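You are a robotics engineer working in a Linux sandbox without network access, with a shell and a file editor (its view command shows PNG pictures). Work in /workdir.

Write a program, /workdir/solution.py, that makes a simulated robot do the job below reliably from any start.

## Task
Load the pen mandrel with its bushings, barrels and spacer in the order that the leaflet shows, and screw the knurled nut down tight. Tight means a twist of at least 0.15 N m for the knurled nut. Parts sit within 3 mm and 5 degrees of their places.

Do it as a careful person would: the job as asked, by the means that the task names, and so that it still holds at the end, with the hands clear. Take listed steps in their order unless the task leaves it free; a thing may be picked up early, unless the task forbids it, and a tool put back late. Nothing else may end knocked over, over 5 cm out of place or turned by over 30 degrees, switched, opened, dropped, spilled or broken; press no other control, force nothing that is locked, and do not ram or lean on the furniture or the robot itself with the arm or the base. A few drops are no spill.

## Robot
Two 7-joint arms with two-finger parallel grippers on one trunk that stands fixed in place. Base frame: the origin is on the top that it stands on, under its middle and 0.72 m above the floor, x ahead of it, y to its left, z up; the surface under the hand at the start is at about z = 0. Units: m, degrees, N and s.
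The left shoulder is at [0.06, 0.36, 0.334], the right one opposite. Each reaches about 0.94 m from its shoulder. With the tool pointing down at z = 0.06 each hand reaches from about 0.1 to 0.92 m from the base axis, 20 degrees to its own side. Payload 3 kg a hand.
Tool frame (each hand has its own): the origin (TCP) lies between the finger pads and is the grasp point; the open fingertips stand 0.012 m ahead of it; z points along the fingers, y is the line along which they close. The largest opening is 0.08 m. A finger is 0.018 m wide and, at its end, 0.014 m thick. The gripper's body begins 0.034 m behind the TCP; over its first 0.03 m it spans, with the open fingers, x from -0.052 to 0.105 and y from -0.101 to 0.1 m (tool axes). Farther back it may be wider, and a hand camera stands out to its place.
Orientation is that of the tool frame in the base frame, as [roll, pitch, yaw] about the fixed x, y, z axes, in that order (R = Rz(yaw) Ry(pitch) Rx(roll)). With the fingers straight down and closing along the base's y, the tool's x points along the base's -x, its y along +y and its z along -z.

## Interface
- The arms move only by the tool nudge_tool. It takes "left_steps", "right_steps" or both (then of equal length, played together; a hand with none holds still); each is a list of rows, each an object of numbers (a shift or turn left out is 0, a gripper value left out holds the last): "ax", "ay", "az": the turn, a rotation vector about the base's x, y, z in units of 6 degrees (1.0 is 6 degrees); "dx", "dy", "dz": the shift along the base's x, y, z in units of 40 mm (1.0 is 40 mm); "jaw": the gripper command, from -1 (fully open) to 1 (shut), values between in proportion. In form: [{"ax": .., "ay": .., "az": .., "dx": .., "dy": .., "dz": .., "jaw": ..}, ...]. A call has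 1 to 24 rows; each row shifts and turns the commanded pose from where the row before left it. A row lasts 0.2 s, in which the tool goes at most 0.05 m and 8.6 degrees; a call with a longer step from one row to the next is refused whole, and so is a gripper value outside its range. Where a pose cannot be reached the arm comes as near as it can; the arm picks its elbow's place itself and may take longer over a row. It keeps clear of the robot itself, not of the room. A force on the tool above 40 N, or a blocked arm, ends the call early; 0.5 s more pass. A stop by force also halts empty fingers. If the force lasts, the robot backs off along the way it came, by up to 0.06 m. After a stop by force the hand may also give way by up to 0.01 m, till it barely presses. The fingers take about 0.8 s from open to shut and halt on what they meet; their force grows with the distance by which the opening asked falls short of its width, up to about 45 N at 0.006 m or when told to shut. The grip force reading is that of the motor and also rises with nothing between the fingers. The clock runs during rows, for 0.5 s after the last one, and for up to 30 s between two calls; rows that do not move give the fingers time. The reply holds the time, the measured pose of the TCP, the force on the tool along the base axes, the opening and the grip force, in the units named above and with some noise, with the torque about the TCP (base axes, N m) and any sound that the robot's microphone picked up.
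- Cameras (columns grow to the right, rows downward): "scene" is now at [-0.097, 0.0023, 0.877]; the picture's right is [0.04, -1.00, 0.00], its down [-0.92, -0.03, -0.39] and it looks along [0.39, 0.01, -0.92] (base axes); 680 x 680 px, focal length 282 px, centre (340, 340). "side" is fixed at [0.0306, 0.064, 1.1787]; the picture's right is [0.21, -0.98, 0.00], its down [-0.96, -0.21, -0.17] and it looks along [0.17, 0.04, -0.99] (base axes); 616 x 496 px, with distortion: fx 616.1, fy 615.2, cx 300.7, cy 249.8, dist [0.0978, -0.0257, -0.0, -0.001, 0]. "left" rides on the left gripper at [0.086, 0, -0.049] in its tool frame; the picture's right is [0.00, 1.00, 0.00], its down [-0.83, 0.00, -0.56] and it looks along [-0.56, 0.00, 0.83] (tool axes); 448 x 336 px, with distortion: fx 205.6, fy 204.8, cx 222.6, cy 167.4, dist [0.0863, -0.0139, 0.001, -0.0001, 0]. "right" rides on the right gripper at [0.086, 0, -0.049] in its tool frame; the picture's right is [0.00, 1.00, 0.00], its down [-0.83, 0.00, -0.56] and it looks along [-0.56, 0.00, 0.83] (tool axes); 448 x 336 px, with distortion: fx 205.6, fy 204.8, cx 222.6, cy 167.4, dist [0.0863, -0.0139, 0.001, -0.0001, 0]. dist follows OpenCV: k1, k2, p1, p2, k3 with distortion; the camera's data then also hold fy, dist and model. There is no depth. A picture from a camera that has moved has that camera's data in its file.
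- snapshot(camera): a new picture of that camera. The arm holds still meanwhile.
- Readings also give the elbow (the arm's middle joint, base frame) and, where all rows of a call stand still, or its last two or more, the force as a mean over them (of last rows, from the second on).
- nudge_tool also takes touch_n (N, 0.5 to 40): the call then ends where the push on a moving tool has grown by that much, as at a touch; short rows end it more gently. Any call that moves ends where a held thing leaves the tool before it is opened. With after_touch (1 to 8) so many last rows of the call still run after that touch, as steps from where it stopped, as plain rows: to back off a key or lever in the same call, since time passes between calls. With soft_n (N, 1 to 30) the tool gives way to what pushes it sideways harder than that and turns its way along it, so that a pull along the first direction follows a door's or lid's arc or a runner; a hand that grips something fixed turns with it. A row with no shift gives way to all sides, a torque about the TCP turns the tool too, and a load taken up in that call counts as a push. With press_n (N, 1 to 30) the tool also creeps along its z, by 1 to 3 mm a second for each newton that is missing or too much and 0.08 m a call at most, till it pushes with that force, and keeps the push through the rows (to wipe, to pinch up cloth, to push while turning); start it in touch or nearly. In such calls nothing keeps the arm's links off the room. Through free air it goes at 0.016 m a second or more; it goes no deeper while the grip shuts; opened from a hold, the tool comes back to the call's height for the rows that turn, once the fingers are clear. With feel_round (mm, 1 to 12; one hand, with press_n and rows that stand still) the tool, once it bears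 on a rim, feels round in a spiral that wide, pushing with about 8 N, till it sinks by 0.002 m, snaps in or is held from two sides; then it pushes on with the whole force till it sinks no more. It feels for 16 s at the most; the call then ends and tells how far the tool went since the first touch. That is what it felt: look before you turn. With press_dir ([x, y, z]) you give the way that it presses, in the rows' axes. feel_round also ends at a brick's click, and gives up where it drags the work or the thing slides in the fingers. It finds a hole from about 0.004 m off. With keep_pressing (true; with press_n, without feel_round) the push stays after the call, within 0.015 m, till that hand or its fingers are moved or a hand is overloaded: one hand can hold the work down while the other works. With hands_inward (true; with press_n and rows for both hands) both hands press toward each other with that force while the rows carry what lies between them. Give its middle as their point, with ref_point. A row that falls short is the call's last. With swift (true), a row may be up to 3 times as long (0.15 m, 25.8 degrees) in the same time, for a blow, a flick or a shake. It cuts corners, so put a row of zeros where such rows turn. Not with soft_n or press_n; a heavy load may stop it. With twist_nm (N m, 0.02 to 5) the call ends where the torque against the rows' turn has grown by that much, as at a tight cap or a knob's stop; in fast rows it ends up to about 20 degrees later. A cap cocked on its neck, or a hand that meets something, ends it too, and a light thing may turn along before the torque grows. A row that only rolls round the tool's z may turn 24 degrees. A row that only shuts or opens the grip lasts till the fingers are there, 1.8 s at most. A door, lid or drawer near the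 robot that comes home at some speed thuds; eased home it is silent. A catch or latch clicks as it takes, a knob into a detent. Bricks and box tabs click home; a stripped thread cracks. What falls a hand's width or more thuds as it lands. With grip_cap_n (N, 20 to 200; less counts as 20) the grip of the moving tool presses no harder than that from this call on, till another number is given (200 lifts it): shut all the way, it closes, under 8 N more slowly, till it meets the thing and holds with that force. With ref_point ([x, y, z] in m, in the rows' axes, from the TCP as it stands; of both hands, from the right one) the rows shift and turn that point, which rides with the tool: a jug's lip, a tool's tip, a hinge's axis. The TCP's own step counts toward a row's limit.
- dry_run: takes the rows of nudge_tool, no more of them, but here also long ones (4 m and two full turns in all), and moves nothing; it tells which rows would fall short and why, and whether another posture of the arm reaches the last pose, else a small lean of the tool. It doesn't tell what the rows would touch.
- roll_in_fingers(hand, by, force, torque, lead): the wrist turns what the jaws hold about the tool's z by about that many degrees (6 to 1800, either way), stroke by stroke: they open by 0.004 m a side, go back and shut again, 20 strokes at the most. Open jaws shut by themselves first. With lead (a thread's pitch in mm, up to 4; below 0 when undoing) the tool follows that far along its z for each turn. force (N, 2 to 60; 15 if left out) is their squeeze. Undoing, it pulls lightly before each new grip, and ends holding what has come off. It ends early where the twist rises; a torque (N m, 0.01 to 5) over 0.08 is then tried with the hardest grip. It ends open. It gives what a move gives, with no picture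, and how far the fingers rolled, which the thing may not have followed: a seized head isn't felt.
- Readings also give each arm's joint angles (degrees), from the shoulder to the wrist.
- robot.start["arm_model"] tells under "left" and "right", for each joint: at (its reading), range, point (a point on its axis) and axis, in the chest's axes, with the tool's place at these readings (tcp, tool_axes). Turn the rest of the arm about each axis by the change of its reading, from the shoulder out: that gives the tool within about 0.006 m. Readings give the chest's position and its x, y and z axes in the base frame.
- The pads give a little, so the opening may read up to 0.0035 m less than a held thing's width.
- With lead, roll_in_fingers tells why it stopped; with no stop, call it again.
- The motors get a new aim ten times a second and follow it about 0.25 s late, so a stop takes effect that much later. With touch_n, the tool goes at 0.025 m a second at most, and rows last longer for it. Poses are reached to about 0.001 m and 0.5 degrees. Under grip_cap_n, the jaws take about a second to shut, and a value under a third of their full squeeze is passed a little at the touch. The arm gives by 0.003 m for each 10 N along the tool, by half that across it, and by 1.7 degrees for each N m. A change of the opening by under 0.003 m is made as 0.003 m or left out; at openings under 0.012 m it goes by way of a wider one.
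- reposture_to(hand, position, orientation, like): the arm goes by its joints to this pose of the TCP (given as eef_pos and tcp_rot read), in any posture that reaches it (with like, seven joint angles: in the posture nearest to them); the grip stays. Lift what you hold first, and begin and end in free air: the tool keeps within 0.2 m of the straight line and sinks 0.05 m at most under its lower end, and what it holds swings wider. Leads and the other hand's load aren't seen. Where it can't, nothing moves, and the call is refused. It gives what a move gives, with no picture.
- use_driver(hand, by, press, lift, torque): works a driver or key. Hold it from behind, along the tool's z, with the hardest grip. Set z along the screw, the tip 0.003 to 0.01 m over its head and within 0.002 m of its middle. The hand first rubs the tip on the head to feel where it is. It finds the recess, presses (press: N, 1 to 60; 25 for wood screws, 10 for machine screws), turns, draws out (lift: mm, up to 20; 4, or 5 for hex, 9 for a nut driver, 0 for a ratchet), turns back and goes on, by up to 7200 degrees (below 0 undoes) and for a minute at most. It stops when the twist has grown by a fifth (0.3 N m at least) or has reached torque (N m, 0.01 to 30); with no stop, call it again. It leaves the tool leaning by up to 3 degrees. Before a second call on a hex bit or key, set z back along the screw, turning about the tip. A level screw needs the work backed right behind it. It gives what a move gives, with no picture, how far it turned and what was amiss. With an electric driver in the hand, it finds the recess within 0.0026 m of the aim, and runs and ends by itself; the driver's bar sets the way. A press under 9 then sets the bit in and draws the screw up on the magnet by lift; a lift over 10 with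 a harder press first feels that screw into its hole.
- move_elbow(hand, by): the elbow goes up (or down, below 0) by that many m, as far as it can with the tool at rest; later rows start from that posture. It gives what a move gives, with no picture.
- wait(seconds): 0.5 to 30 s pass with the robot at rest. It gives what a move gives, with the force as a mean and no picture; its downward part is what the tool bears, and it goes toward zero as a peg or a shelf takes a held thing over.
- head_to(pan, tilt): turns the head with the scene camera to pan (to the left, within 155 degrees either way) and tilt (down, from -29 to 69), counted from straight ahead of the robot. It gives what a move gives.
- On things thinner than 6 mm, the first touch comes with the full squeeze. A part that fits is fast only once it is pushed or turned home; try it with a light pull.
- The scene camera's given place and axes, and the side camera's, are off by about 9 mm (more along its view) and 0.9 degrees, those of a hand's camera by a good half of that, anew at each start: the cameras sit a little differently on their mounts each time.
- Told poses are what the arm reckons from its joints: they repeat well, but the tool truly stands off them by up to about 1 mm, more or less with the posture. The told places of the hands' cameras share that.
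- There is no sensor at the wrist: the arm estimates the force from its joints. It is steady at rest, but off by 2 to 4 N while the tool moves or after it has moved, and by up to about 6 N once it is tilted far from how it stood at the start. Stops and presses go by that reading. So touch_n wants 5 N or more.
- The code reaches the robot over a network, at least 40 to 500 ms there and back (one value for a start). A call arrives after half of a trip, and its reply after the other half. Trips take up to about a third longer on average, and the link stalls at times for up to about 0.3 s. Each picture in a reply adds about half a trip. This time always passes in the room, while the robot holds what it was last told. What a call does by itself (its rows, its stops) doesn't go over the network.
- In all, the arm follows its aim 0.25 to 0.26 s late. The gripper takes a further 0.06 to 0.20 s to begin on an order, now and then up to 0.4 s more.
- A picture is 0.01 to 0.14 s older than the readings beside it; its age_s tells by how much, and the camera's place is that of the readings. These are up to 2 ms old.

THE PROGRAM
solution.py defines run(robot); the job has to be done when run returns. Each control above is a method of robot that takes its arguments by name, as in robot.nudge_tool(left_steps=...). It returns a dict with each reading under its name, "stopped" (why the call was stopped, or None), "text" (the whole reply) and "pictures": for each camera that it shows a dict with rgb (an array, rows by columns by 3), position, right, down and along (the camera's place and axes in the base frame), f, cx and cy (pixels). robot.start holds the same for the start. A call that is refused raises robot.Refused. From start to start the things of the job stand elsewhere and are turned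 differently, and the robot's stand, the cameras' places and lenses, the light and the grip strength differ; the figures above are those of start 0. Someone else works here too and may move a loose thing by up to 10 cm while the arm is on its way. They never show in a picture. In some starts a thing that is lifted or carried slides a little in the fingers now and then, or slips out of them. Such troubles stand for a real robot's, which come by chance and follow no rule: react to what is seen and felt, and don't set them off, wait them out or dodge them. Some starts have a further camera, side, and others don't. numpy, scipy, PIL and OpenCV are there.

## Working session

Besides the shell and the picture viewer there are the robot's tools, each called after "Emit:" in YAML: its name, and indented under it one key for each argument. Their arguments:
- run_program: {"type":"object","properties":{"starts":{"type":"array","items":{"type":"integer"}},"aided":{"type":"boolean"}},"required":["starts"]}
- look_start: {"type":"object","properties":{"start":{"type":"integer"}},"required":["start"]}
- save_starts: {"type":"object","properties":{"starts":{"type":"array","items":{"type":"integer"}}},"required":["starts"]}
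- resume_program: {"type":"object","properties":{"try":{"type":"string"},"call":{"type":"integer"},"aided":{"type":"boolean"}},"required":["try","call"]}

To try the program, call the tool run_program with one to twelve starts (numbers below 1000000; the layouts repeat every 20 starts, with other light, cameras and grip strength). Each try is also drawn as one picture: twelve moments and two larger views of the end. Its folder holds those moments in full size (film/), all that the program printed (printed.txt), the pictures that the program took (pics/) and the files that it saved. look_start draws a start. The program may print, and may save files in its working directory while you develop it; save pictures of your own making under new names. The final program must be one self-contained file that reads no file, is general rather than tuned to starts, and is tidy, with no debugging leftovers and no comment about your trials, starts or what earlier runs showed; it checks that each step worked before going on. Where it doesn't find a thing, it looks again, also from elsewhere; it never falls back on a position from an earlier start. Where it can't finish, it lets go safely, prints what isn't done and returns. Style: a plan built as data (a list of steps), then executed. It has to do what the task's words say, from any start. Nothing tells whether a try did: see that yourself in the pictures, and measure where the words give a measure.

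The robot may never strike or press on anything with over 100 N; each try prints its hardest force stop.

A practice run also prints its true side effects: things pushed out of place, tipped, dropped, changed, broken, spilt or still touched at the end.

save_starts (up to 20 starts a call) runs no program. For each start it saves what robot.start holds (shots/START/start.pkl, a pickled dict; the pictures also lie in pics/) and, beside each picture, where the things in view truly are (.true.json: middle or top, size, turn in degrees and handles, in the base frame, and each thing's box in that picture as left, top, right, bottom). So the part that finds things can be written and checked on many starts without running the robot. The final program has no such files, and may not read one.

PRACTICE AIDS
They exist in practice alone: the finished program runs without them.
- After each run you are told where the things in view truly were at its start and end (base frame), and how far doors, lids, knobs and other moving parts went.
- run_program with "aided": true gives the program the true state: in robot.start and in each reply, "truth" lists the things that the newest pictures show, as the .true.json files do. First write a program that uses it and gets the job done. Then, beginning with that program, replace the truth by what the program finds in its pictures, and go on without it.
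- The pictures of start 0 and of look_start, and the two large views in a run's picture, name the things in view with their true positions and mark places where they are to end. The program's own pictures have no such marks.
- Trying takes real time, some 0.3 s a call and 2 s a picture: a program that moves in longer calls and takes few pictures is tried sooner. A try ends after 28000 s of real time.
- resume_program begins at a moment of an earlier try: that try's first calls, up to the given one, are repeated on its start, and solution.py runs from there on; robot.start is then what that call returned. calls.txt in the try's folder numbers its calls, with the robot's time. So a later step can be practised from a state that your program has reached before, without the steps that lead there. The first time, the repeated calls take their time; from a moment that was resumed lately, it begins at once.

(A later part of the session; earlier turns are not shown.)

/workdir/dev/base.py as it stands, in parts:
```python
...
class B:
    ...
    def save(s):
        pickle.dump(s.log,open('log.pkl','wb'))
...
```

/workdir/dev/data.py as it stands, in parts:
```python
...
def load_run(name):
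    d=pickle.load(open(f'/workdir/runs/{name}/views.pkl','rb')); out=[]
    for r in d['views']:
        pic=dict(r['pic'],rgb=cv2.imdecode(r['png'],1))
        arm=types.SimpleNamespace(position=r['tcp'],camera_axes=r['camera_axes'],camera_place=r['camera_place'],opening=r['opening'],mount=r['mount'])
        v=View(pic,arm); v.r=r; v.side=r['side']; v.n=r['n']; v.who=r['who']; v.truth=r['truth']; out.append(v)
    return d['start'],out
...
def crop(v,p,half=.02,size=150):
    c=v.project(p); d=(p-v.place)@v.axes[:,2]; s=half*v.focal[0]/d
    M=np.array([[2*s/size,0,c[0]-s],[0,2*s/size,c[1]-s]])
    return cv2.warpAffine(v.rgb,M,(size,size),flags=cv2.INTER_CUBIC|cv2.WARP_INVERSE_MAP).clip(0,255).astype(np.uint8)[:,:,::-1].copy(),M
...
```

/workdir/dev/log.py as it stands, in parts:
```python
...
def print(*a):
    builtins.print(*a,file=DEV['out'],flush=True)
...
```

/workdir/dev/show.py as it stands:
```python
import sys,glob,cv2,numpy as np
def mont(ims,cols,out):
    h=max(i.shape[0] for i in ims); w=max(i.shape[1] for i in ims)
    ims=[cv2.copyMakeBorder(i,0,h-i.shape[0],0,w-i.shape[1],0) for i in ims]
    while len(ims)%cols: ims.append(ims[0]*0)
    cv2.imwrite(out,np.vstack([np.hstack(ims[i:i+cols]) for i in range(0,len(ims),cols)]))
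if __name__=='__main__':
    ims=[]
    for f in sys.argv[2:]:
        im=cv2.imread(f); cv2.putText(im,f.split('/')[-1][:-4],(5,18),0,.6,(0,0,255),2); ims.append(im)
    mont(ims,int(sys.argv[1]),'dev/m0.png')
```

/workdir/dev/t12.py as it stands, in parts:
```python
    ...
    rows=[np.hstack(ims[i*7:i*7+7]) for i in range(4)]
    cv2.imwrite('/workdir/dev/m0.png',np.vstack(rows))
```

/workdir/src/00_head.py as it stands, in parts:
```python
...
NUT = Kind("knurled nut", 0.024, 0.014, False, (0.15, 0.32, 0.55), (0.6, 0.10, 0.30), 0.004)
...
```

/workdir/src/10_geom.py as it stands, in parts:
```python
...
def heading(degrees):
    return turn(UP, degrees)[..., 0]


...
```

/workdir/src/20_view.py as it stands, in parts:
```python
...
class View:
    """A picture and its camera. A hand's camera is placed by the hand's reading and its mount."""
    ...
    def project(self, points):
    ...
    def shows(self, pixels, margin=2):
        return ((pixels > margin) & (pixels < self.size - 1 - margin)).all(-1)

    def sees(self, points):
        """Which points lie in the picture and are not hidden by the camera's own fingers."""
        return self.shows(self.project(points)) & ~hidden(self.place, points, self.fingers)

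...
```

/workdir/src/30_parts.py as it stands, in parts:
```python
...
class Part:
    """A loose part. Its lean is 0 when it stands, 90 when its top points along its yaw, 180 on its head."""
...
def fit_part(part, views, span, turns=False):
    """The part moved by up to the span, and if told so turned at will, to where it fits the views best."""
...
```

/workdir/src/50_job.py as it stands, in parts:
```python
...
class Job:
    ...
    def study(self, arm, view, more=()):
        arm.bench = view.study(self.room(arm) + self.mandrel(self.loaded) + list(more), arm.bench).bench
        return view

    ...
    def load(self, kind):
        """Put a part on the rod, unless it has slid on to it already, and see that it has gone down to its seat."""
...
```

```bash
cd /workdir && python dev/sum.py 039_start65 126 135 f | grep PARTS | cut -c1-200; python dev/sum.py 039_start45 366 545 f | grep "PARTS\|Could\|best_take\|SLIP\|let_go\|choose" | grep -v None | cut -c1-170 | head -120; cat > dev/t39.py <<'E'
from data import *
st,V=load_run(sys.argv[1]); word=sys.argv[2]; ns=list(map(int,sys.argv[3:])); ims=[]
for v in V:
    if v.n in ns or (len(ns)==2 and ns[0]<=v.n<=ns[1] and v.who=='look'):
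        t=[x for x in v.truth or [] if word in x['name'] and x['centre'][2]<.06]
        if not t: continue
        c=np.array(t[0]['centre']); im,M=crop(v,c,.045 if 'barrel' in t[0]['name'] else .025,190)
        cv2.putText(im,'%d %s y%d t%d'%(v.n,(c*1e3).round().astype(int).tolist()[:2],t[0]['yaw'],t[0]['tilt']),(2,12),0,.38,(0,255,255),1); ims.append(im)
ims=ims[:40]; n=min(8,len(ims))
while len(ims)%n: ims.append(ims[0]*0)
cv2.imwrite('/workdir/dev/m0.png',np.vstack([np.hstack(ims[i:i+n]) for i in range(0,len(ims),n)]))
E
python dev/t39.py 039_start45 nut 385 530
```

```text
  368 nudg r pick [137.4, -34.2, 115.8] [-179.9, 0.1, -39.9] w 0.0 t 777.3 row 5 SLIP
368 Could not start the nut on the thread: the right hand ...: row 5 SLIP.
  370 nudg r let_go [137.4, -34.2, 115.7] [-180.0, 0.1, -39.9] w 0.0361 t 781.0
371 right best_take 792 ([0.115, -0.056, 0.016, 20.0, 30.0], gap 19 merit -21) 0.9s
371 left best_take 792 ([0.115, -0.056, 0.016, -190.0, -20.0], gap 15 merit -26) 1.1s
382 right choose_spot 180 ([0.33, -0.05, 0.017, 45.0, 30.0], gap 32 merit -1) 0.7s
  387 nudg r let_go [330.2, -50.1, 20.3] [-180.0, -30.0, -134.8] w 0.0361 t 811.9
390 right best_take 792 ([0.33, -0.05, 0.014, 50.0, 0.0], gap 46 merit -0) 1.4s
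397 PARTS ['knurled [330, -50, 7] lean 180 s 1.44 ?'] missing []
397 Could not start the nut on the thread: the knurled nut is not as it was last seen.
400 PARTS ['knurled [330, -49, 7] lean 180 s 1.40 ?'] missing []
400 right best_take 792 ([0.33, -0.049, 0.016, 190.0, -30.0], gap 8 merit -35) 2.0s
400 left best_take 792 ([0.33, -0.049, 0.016, -170.0, -30.0], gap 8 merit -37) 1.7s
400 right best_take 11040 ([0.33, -0.049, 0.016, 195.0, -30.0], gap 8 merit -35) 11.5s
400 left best_take 11040 ([0.33, -0.049, 0.016, -165.0, -30.0], gap 8 merit -37) 10.5s
404 PARTS ['knurled [330, -50, 7] lean 180 s 1.47 ?'] missing []
406 PARTS ['knurled [330, -50, 7] lean 180 s 1.51 ?'] missing []
408 PARTS ['knurled [330, -50, 7] lean 180 s 1.51 ?'] missing []
412 right choose_spot 180 ([0.335, -0.042, 0.016, 60.0, 50.0], gap 7 merit -19) 0.8s
412 right best_take 231 ([0.33, -0.05, 0.014, 240.0, 0.0], gap 37 merit -37) 0.7s
412 left best_take 231 ([0.33, -0.05, 0.016, -120.0, 50.0], gap 7 merit -29) 0.9s
412 right best_take 7245 ([0.33, -0.05, 0.014, 240.0, 0.0], gap 37 merit -37) 5.1s
412 left best_take 7245 ([0.33, -0.05, 0.016, -120.0, 50.0], gap 7 merit -29) 3.5s
412 right choose_spot 180 ([0.339, -0.05, 0.016, 0.0, 50.0], gap 7 merit -19) 0.7s
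412 right best_take 231 ([0.33, -0.05, 0.016, 180.0, 50.0], gap 8 merit -27) 0.9s
412 left best_take 231 ([0.33, -0.05, 0.014, -180.0, 0.0], gap 39 merit -40) 0.9s
412 right best_take 7245 ([0.33, -0.05, 0.016, 180.0, 50.0], gap 8 merit -27) 3.6s
412 left best_take 7245 ([0.33, -0.05, 0.016, -156.0, 50.0], gap 8 merit -37) 4.3s
  418 nudg r let_go [339.7, -50.2, 15.6] [-180.0, -50.0, -179.7] w 0.0361 t 915.8
421 PARTS ['knurled [332, -52, 12] lean 90 s 1.33'] missing []
421 right best_take 231 ([0.332, -0.052, 0.016, 180.0, 50.0], gap 8 merit -38) 1.0s
421 left best_take 231 ([0.332, -0.052, 0.014, -180.0, 0.0], gap 41 merit -52) 1.0s
421 right best_take 7245 ([0.332, -0.052, 0.016, 180.0, 50.0], gap 8 merit -38) 4.1s
421 left best_take 7245 ([0.332, -0.052, 0.016, -156.0, 50.0], gap 8 merit -49) 4.5s
427 PARTS ['knurled [332, -51, 12] lean 90 s 1.29'] missing []
429 PARTS ['knurled [332, -52, 12] lean 90 s 1.41'] missing []
431 PARTS ['knurled [332, -51, 12] lean 90 s 1.31'] missing []
  435 nudg r pick [331.6, -51.3, 254.7] [-179.9, -49.7, -0.1] w 0.0 t 957.0 heard: thud | row 12 SLIP
435 Could not start the nut on the thread: the right hand ...: row 12 SLIP.
  437 nudg r let_go [331.6, -51.3, 254.6] [-179.9, -49.9, -0.1] w 0.0361 t 960.7
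438 right best_take 792 ([0.39, -0.078, 0.014, 40.0, 0.0], gap 46 merit -0) 1.2s
446 PARTS ['knurled [390, -79, 7] lean 180 s 1.45'] missing []
446 Could not start the nut on the thread: the knurled nut is not as it was last seen.
449 PARTS ['knurled [390, -78, 7] lean 180 s 1.41'] missing []
449 right best_take 792 ([0.39, -0.078, 0.016, 140.0, -30.0], gap 8 merit -35) 1.8s
449 left best_take 792 ([0.39, -0.078, 0.016, -150.0, -30.0], gap 8 merit -37) 1.6s
449 right best_take 11040 ([0.39, -0.078, 0.016, 142.5, -30.0], gap 8 merit -35) 10.7s
449 left best_take 11040 ([0.39, -0.078, 0.016, -150.0, -30.0], gap 8 merit -37) 10.1s
454 PARTS ['knurled [390, -78, 7] lean 180 s 1.41'] missing []
456 PARTS ['knurled [390, -78, 7] lean 180 s 1.39'] missing []
458 PARTS ['knurled [390, -78, 7] lean 180 s 1.39'] missing []
462 right choose_spot 180 ([0.335, -0.042, 0.016, 60.0, 50.0], gap 7 merit -19) 0.8s
462 right best_take 231 ([0.33, -0.05, 0.014, 240.0, 0.0], gap 42 merit -37) 0.7s
462 left best_take 231 ([0.33, -0.05, 0.016, -120.0, 50.0], gap 7 merit -29) 0.9s
462 right best_take 7245 ([0.33, -0.05, 0.014, 240.0, 0.0], gap 42 merit -37) 5.3s
462 left best_take 7245 ([0.33, -0.05, 0.016, -120.0, 50.0], gap 7 merit -29) 3.8s
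462 right choose_spot 180 ([0.339, -0.05, 0.016, 0.0, 50.0], gap 7 merit -19) 0.8s
462 right best_take 231 ([0.33, -0.05, 0.016, 180.0, 50.0], gap 8 merit -27) 1.0s
462 left best_take 231 ([0.33, -0.05, 0.014, -180.0, 0.0], gap 39 merit -40) 1.0s
462 right best_take 7245 ([0.33, -0.05, 0.016, 180.0, 50.0], gap 8 merit -27) 3.9s
462 left best_take 7245 ([0.33, -0.05, 0.016, -156.0, 50.0], gap 8 merit -37) 4.5s
  463 nudg r go [343.8, -52.6, 254.7] [-179.7, -43.0, -167.6] w 0.0 t 1056.8 heard: thud | row 22 SLIP
463 Could not start the nut on the thread: the right hand ...: row 22 SLIP.
  465 nudg r let_go [343.8, -52.6, 254.7] [-179.8, -42.9, -167.3] w 0.0361 t 1060.5
466 right best_take 792 ([0.327, -0.062, 0.014, 20.0, 0.0], gap 37 merit -1) 1.1s
475 PARTS ['knurled [328, -63, 7] lean 180 s 1.50'] missing []
475 Could not start the nut on the thread: the knurled nut is not as it was last seen.
478 PARTS ['knurled [328, -62, 7] lean 180 s 1.32'] missing []
478 right best_take 792 ([0.328, -0.062, 0.016, 50.0, 50.0], gap 8 merit -35) 1.6s
478 left best_take 792 ([0.328, -0.062, 0.016, -160.0, -30.0], gap 8 merit -37) 1.4s
478 right best_take 11040 ([0.328, -0.062, 0.016, 202.5, -30.0], gap 8 merit -35) 10.4s
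478 left best_take 11040 ([0.328, -0.062, 0.016, -165.0, -30.0], gap 8 merit -37) 10.1s
481 Could not start the nut on the thread: the knurled nut is not as it was last seen.
484 right best_take 792 ([0.328, -0.062, 0.013, 80.0, 0.0], gap 37 merit -0) 1.1s
491 PARTS ['knurled [327, -63, 7] lean 180 s 1.53'] missing []
491 Could not start the nut on the thread: the knurled nut is not as it was last seen.
494 PARTS ['knurled [327, -62, 7] lean 180 s 1.39'] missing []
494 right best_take 792 ([0.327, -0.062, 0.016, 200.0, -30.0], gap 8 merit -35) 1.6s
494 left best_take 792 ([0.327, -0.062, 0.016, -160.0, -30.0], gap 8 merit -37) 1.4s
494 right best_take 11040 ([0.327, -0.062, 0.016, 202.5, -30.0], gap 8 merit -35) 10.6s
494 left best_take 11040 ([0.327, -0.062, 0.016, -165.0, -30.0], gap 8 merit -37) 10.3s
499 PARTS ['knurled [327, -62, 7] lean 180 s 1.48'] missing []
501 PARTS ['knurled [327, -62, 7] lean 180 s 1.49'] missing []
503 PARTS ['knurled [327, -62, 7] lean 180 s 1.49'] missing []
  507 nudg r pick [356.1, -52.0, 133.2] [-179.9, 30.1, 19.9] w 0.0 t 1168.9 row 6 SLIP
507 Could not start the nut on the thread: the right hand ...: row 6 SLIP.
  509 nudg r let_go [356.3, -52.0, 133.0] [-179.9, 30.1, 19.9] w 0.0361 t 1172.6
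510 right best_take 792 ([0.358, -0.05, 0.014, 50.0, 0.0], gap 32 merit -1) 1.2s
519 PARTS ['knurled [358, -50, 7] lean 180 s 1.47'] missing []
519 Could not start the nut on the thread: the knurled nut is not as it was last seen.
522 PARTS ['knurled [358, -50, 7] lean 180 s 1.42'] missing []
522 right best_take 792 ([0.358, -0.05, 0.016, 140.0, -30.0], gap 8 merit -35) 1.6s
522 left best_take 792 ([0.358, -0.05, 0.016, -170.0, -30.0], gap 8 merit -37) 1.4s
522 right best_take 11040 ([0.358, -0.05, 0.016, 135.0, -30.0], gap 8 merit -35) 10.8s
522 left best_take 11040 ([0.358, -0.05, 0.016, -172.5, -30.0], gap 8 merit -37) 10.0s
527 PARTS ['knurled [357, -50, 7] lean 180 s 1.57'] missing []
529 PARTS ['knurled [358, -50, 7] lean 180 s 1.42'] missing []
531 PARTS ['knurled [358, -50, 7] lean 180 s 1.42'] missing []
535 right choose_spot 180 ([0.332, -0.042, 0.016, 75.0, 50.0], gap 7 merit -19) 0.7s
535 right best_take 231 ([0.33, -0.05, 0.016, 87.0, -30.0], gap 8 merit -33) 0.7s
535 left best_take 231 ([0.33, -0.05, 0.016, -105.0, 50.0], gap 8 merit -30) 0.8s
535 right best_take 7245 ([0.33, -0.05, 0.016, 91.0, -30.0], gap 8 merit -33) 4.6s
535 left best_take 7245 ([0.33, -0.05, 0.016, -105.0, 50.0], gap 8 merit -30) 2.9s
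535 right choose_spot 180 ([0.339, -0.05, 0.016, 0.0, 50.0], gap 7 merit -19) 0.5s
535 right best_take 231 ([0.33, -0.05, 0.016, 180.0, 50.0], gap 8 merit -29) 0.9s
535 left best_take 231 ([0.33, -0.05, 0.014, -180.0, 0.0], gap 39 merit -40) 0.9s
535 right best_take 7245 ([0.33, -0.05, 0.016, 180.0, 50.0], gap 8 merit -29) 3.5s
535 left best_take 7245 ([0.33, -0.05, 0.016, -156.0, 50.0], gap 8 merit -37) 4.3s
535 right choose_spot 180 ([0.336, -0.057, 0.016, -45.0, 50.0], gap 7 merit -20) 0.6s
535 right best_take 231 ([0.33, -0.05, 0.014, 135.0, 0.0], gap 43 merit -36) 0.8s
535 left best_take 231 ([0.33, -0.05, 0.014, -225.0, 0.0], gap 44 merit -40) 0.8s
535 right best_take 7245 ([0.33, -0.05, 0.016, 103.0, 50.0], gap 8 merit -35) 3.2s
535 left best_take 7245 ([0.33, -0.05, 0.014, -225.0, 0.0], gap 44 merit -40) 5.7s
535 right best_take 6210 ([0.33, -0.05, 0.014, 225.0, 0.0], gap 33 merit -38) 4.7s
535 right choose_spot 180 ([0.321, -0.048, 0.016, 165.0, 50.0], gap 7 merit -24) 0.7s
535 right best_take 231 ([0.33, -0.05, 0.016, 165.0, -30.0], gap 8 merit -22) 0.9s
535 left best_take 231 ([0.33, -0.05, 0.016, -195.0, -30.0], gap 8 merit -26) 1.0s
535 right best_take 7245 ([0.33, -0.05, 0.016, 165.0, -30.0], gap 8 merit -22) 3.9s
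535 left best_take 7245 ([0.33, -0.05, 0.016, -195.0, -30.0], gap 8 merit -26) 4.0s
  544 nudg r let_go [321.3, -48.3, 21.5] [179.9, -50.0, -15.1] w 0.0356 t 1289.3
```

View /workdir/dev/m0.png

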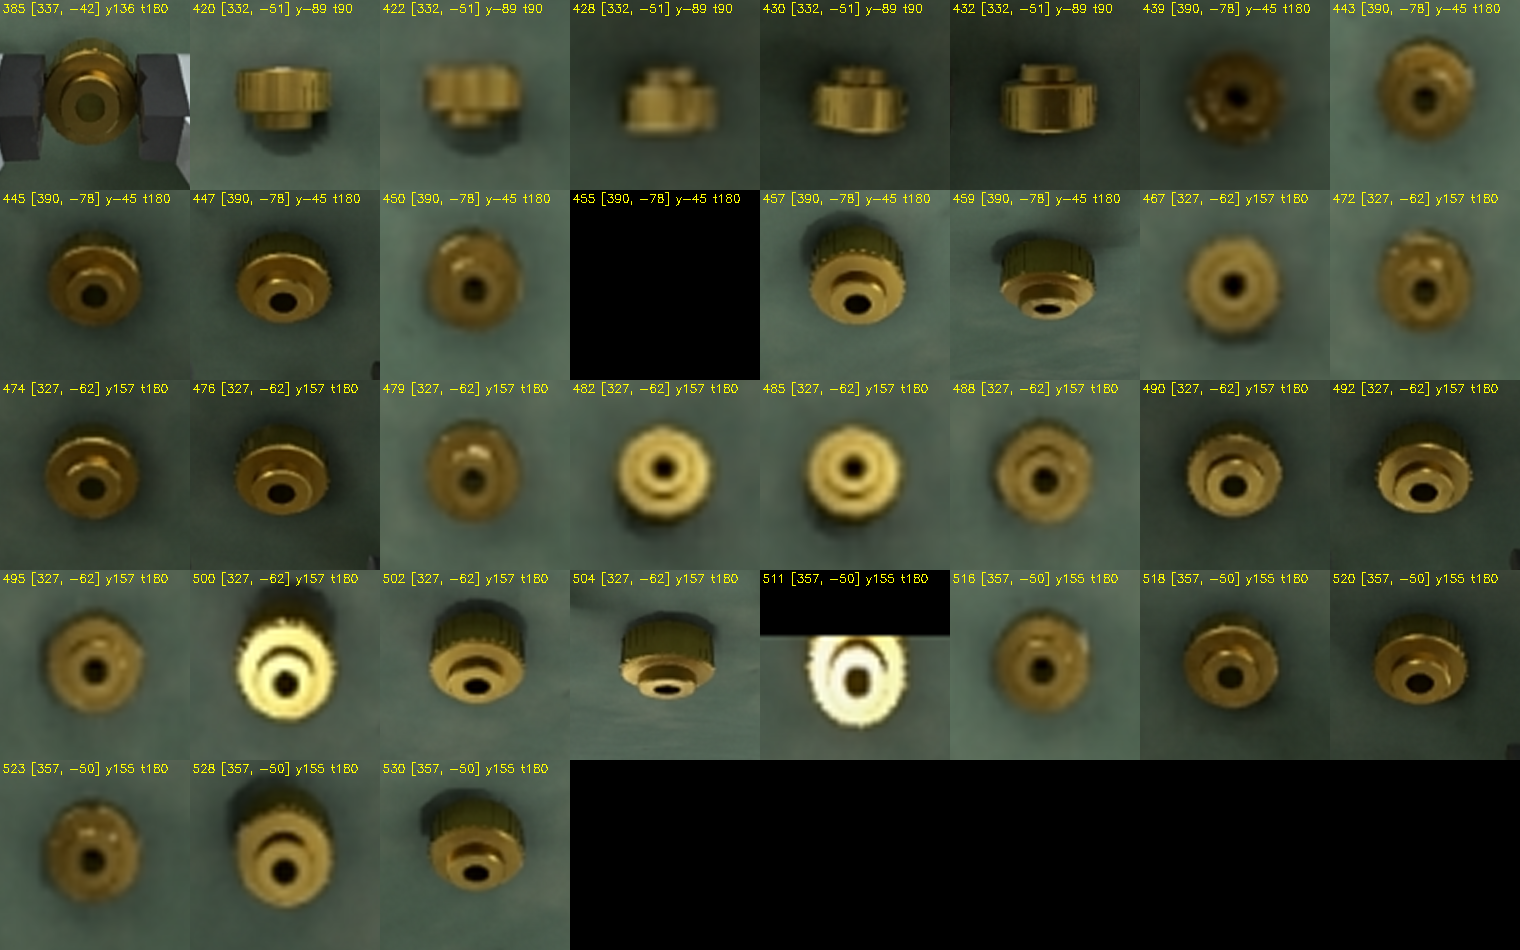

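```bash
cd /workdir && cat > dev/t40.py <<'E'
from data import *
out=[]
for f in sorted(glob.glob('/workdir/runs/03[1-9]*/views.pkl')):
    name=f.split('/')[-2]; st,V=load_run(name); k=0
    for v in V:
        if v.who not in('look',) or v.r['held']: continue
        t=[x for x in v.truth or [] if 'nut' in x['name'] and x['centre'][2]<.01 and x['tilt'] in (0,180)]
        if not t: continue
        c=np.array(t[0]['centre']); d=np.linalg.norm(v.place-c)
        if not v.shows(v.project(c),25) or d>.36: continue
        if t[0]['tilt']==0 and d>.23:
            k+=1
            if k%4: continue
        out.append(dict(run=name,n=v.n,r=v.r,c=c,tilt=t[0]['tilt'],d=d))
pickle.dump(out,open('/workdir/dev/nuts.pkl','wb')); print(len(out),sum(o['tilt']>0 for o in out))
E
python dev/t40.py; cat > dev/t41.py <<'E'
from data import *
def view_of(r):
    pic=dict(r['pic'],rgb=cv2.imdecode(r['png'],1))
    arm=types.SimpleNamespace(position=r['tcp'],camera_axes=r['camera_axes'],camera_place=r['camera_place'],opening=r['opening'],mount=r['mount'])
    return View(pic,arm).study([],None)
if __name__=='__main__':
  D=pickle.load(open('/workdir/dev/nuts.pkl','rb')); R=[]
  for o in D:
    v=view_of(o['r'])
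    if not v.sees(o['c']+.012*heading(np.arange(0,360,60))).all(): continue
    s=[fit_part(Part(NUT,o['c'],0,l),[v],.004).score for l in (0,180)]
    R.append((o['tilt'],o['d'],np.degrees(np.arccos((v.place-o['c'])[2]/o['d'])),s[1]-s[0],max(s)))
  R=np.array(R); np.save('/workdir/dev/nutR.npy',R)
  for lo,hi in ((0,.16),(.16,.23),(.23,.4)):
    for t in (0,180):
        m=(R[:,0]==t)&(R[:,1]>lo)&(R[:,1]<=hi)&(R[:,4]>.8); print(lo,hi,t,m.sum(),np.percentile(R[m,3],[0,5,25,50,75,95,100]).round(2))
E
python dev/t41.py
```

```text
441 65
0 0.16 0 79 [-0.88 -0.77 -0.62 -0.52 -0.42 -0.27 -0.2 ]
0 0.16 180 20 [-0.06  0.08  0.16  0.26  0.48  0.71  0.76]
0.16 0.23 0 161 [-0.96 -0.7  -0.54 -0.47 -0.35 -0.21 -0.1 ]
0.16 0.23 180 13 [-0.28 -0.15 -0.03  0.08  0.18  0.33  0.34]
0.23 0.4 0 99 [-0.53 -0.5  -0.41 -0.32 -0.25 -0.13 -0.06]
0.23 0.4 180 32 [-0.37 -0.28 -0.18 -0.14 -0.11 -0.01 -0.  ]
```

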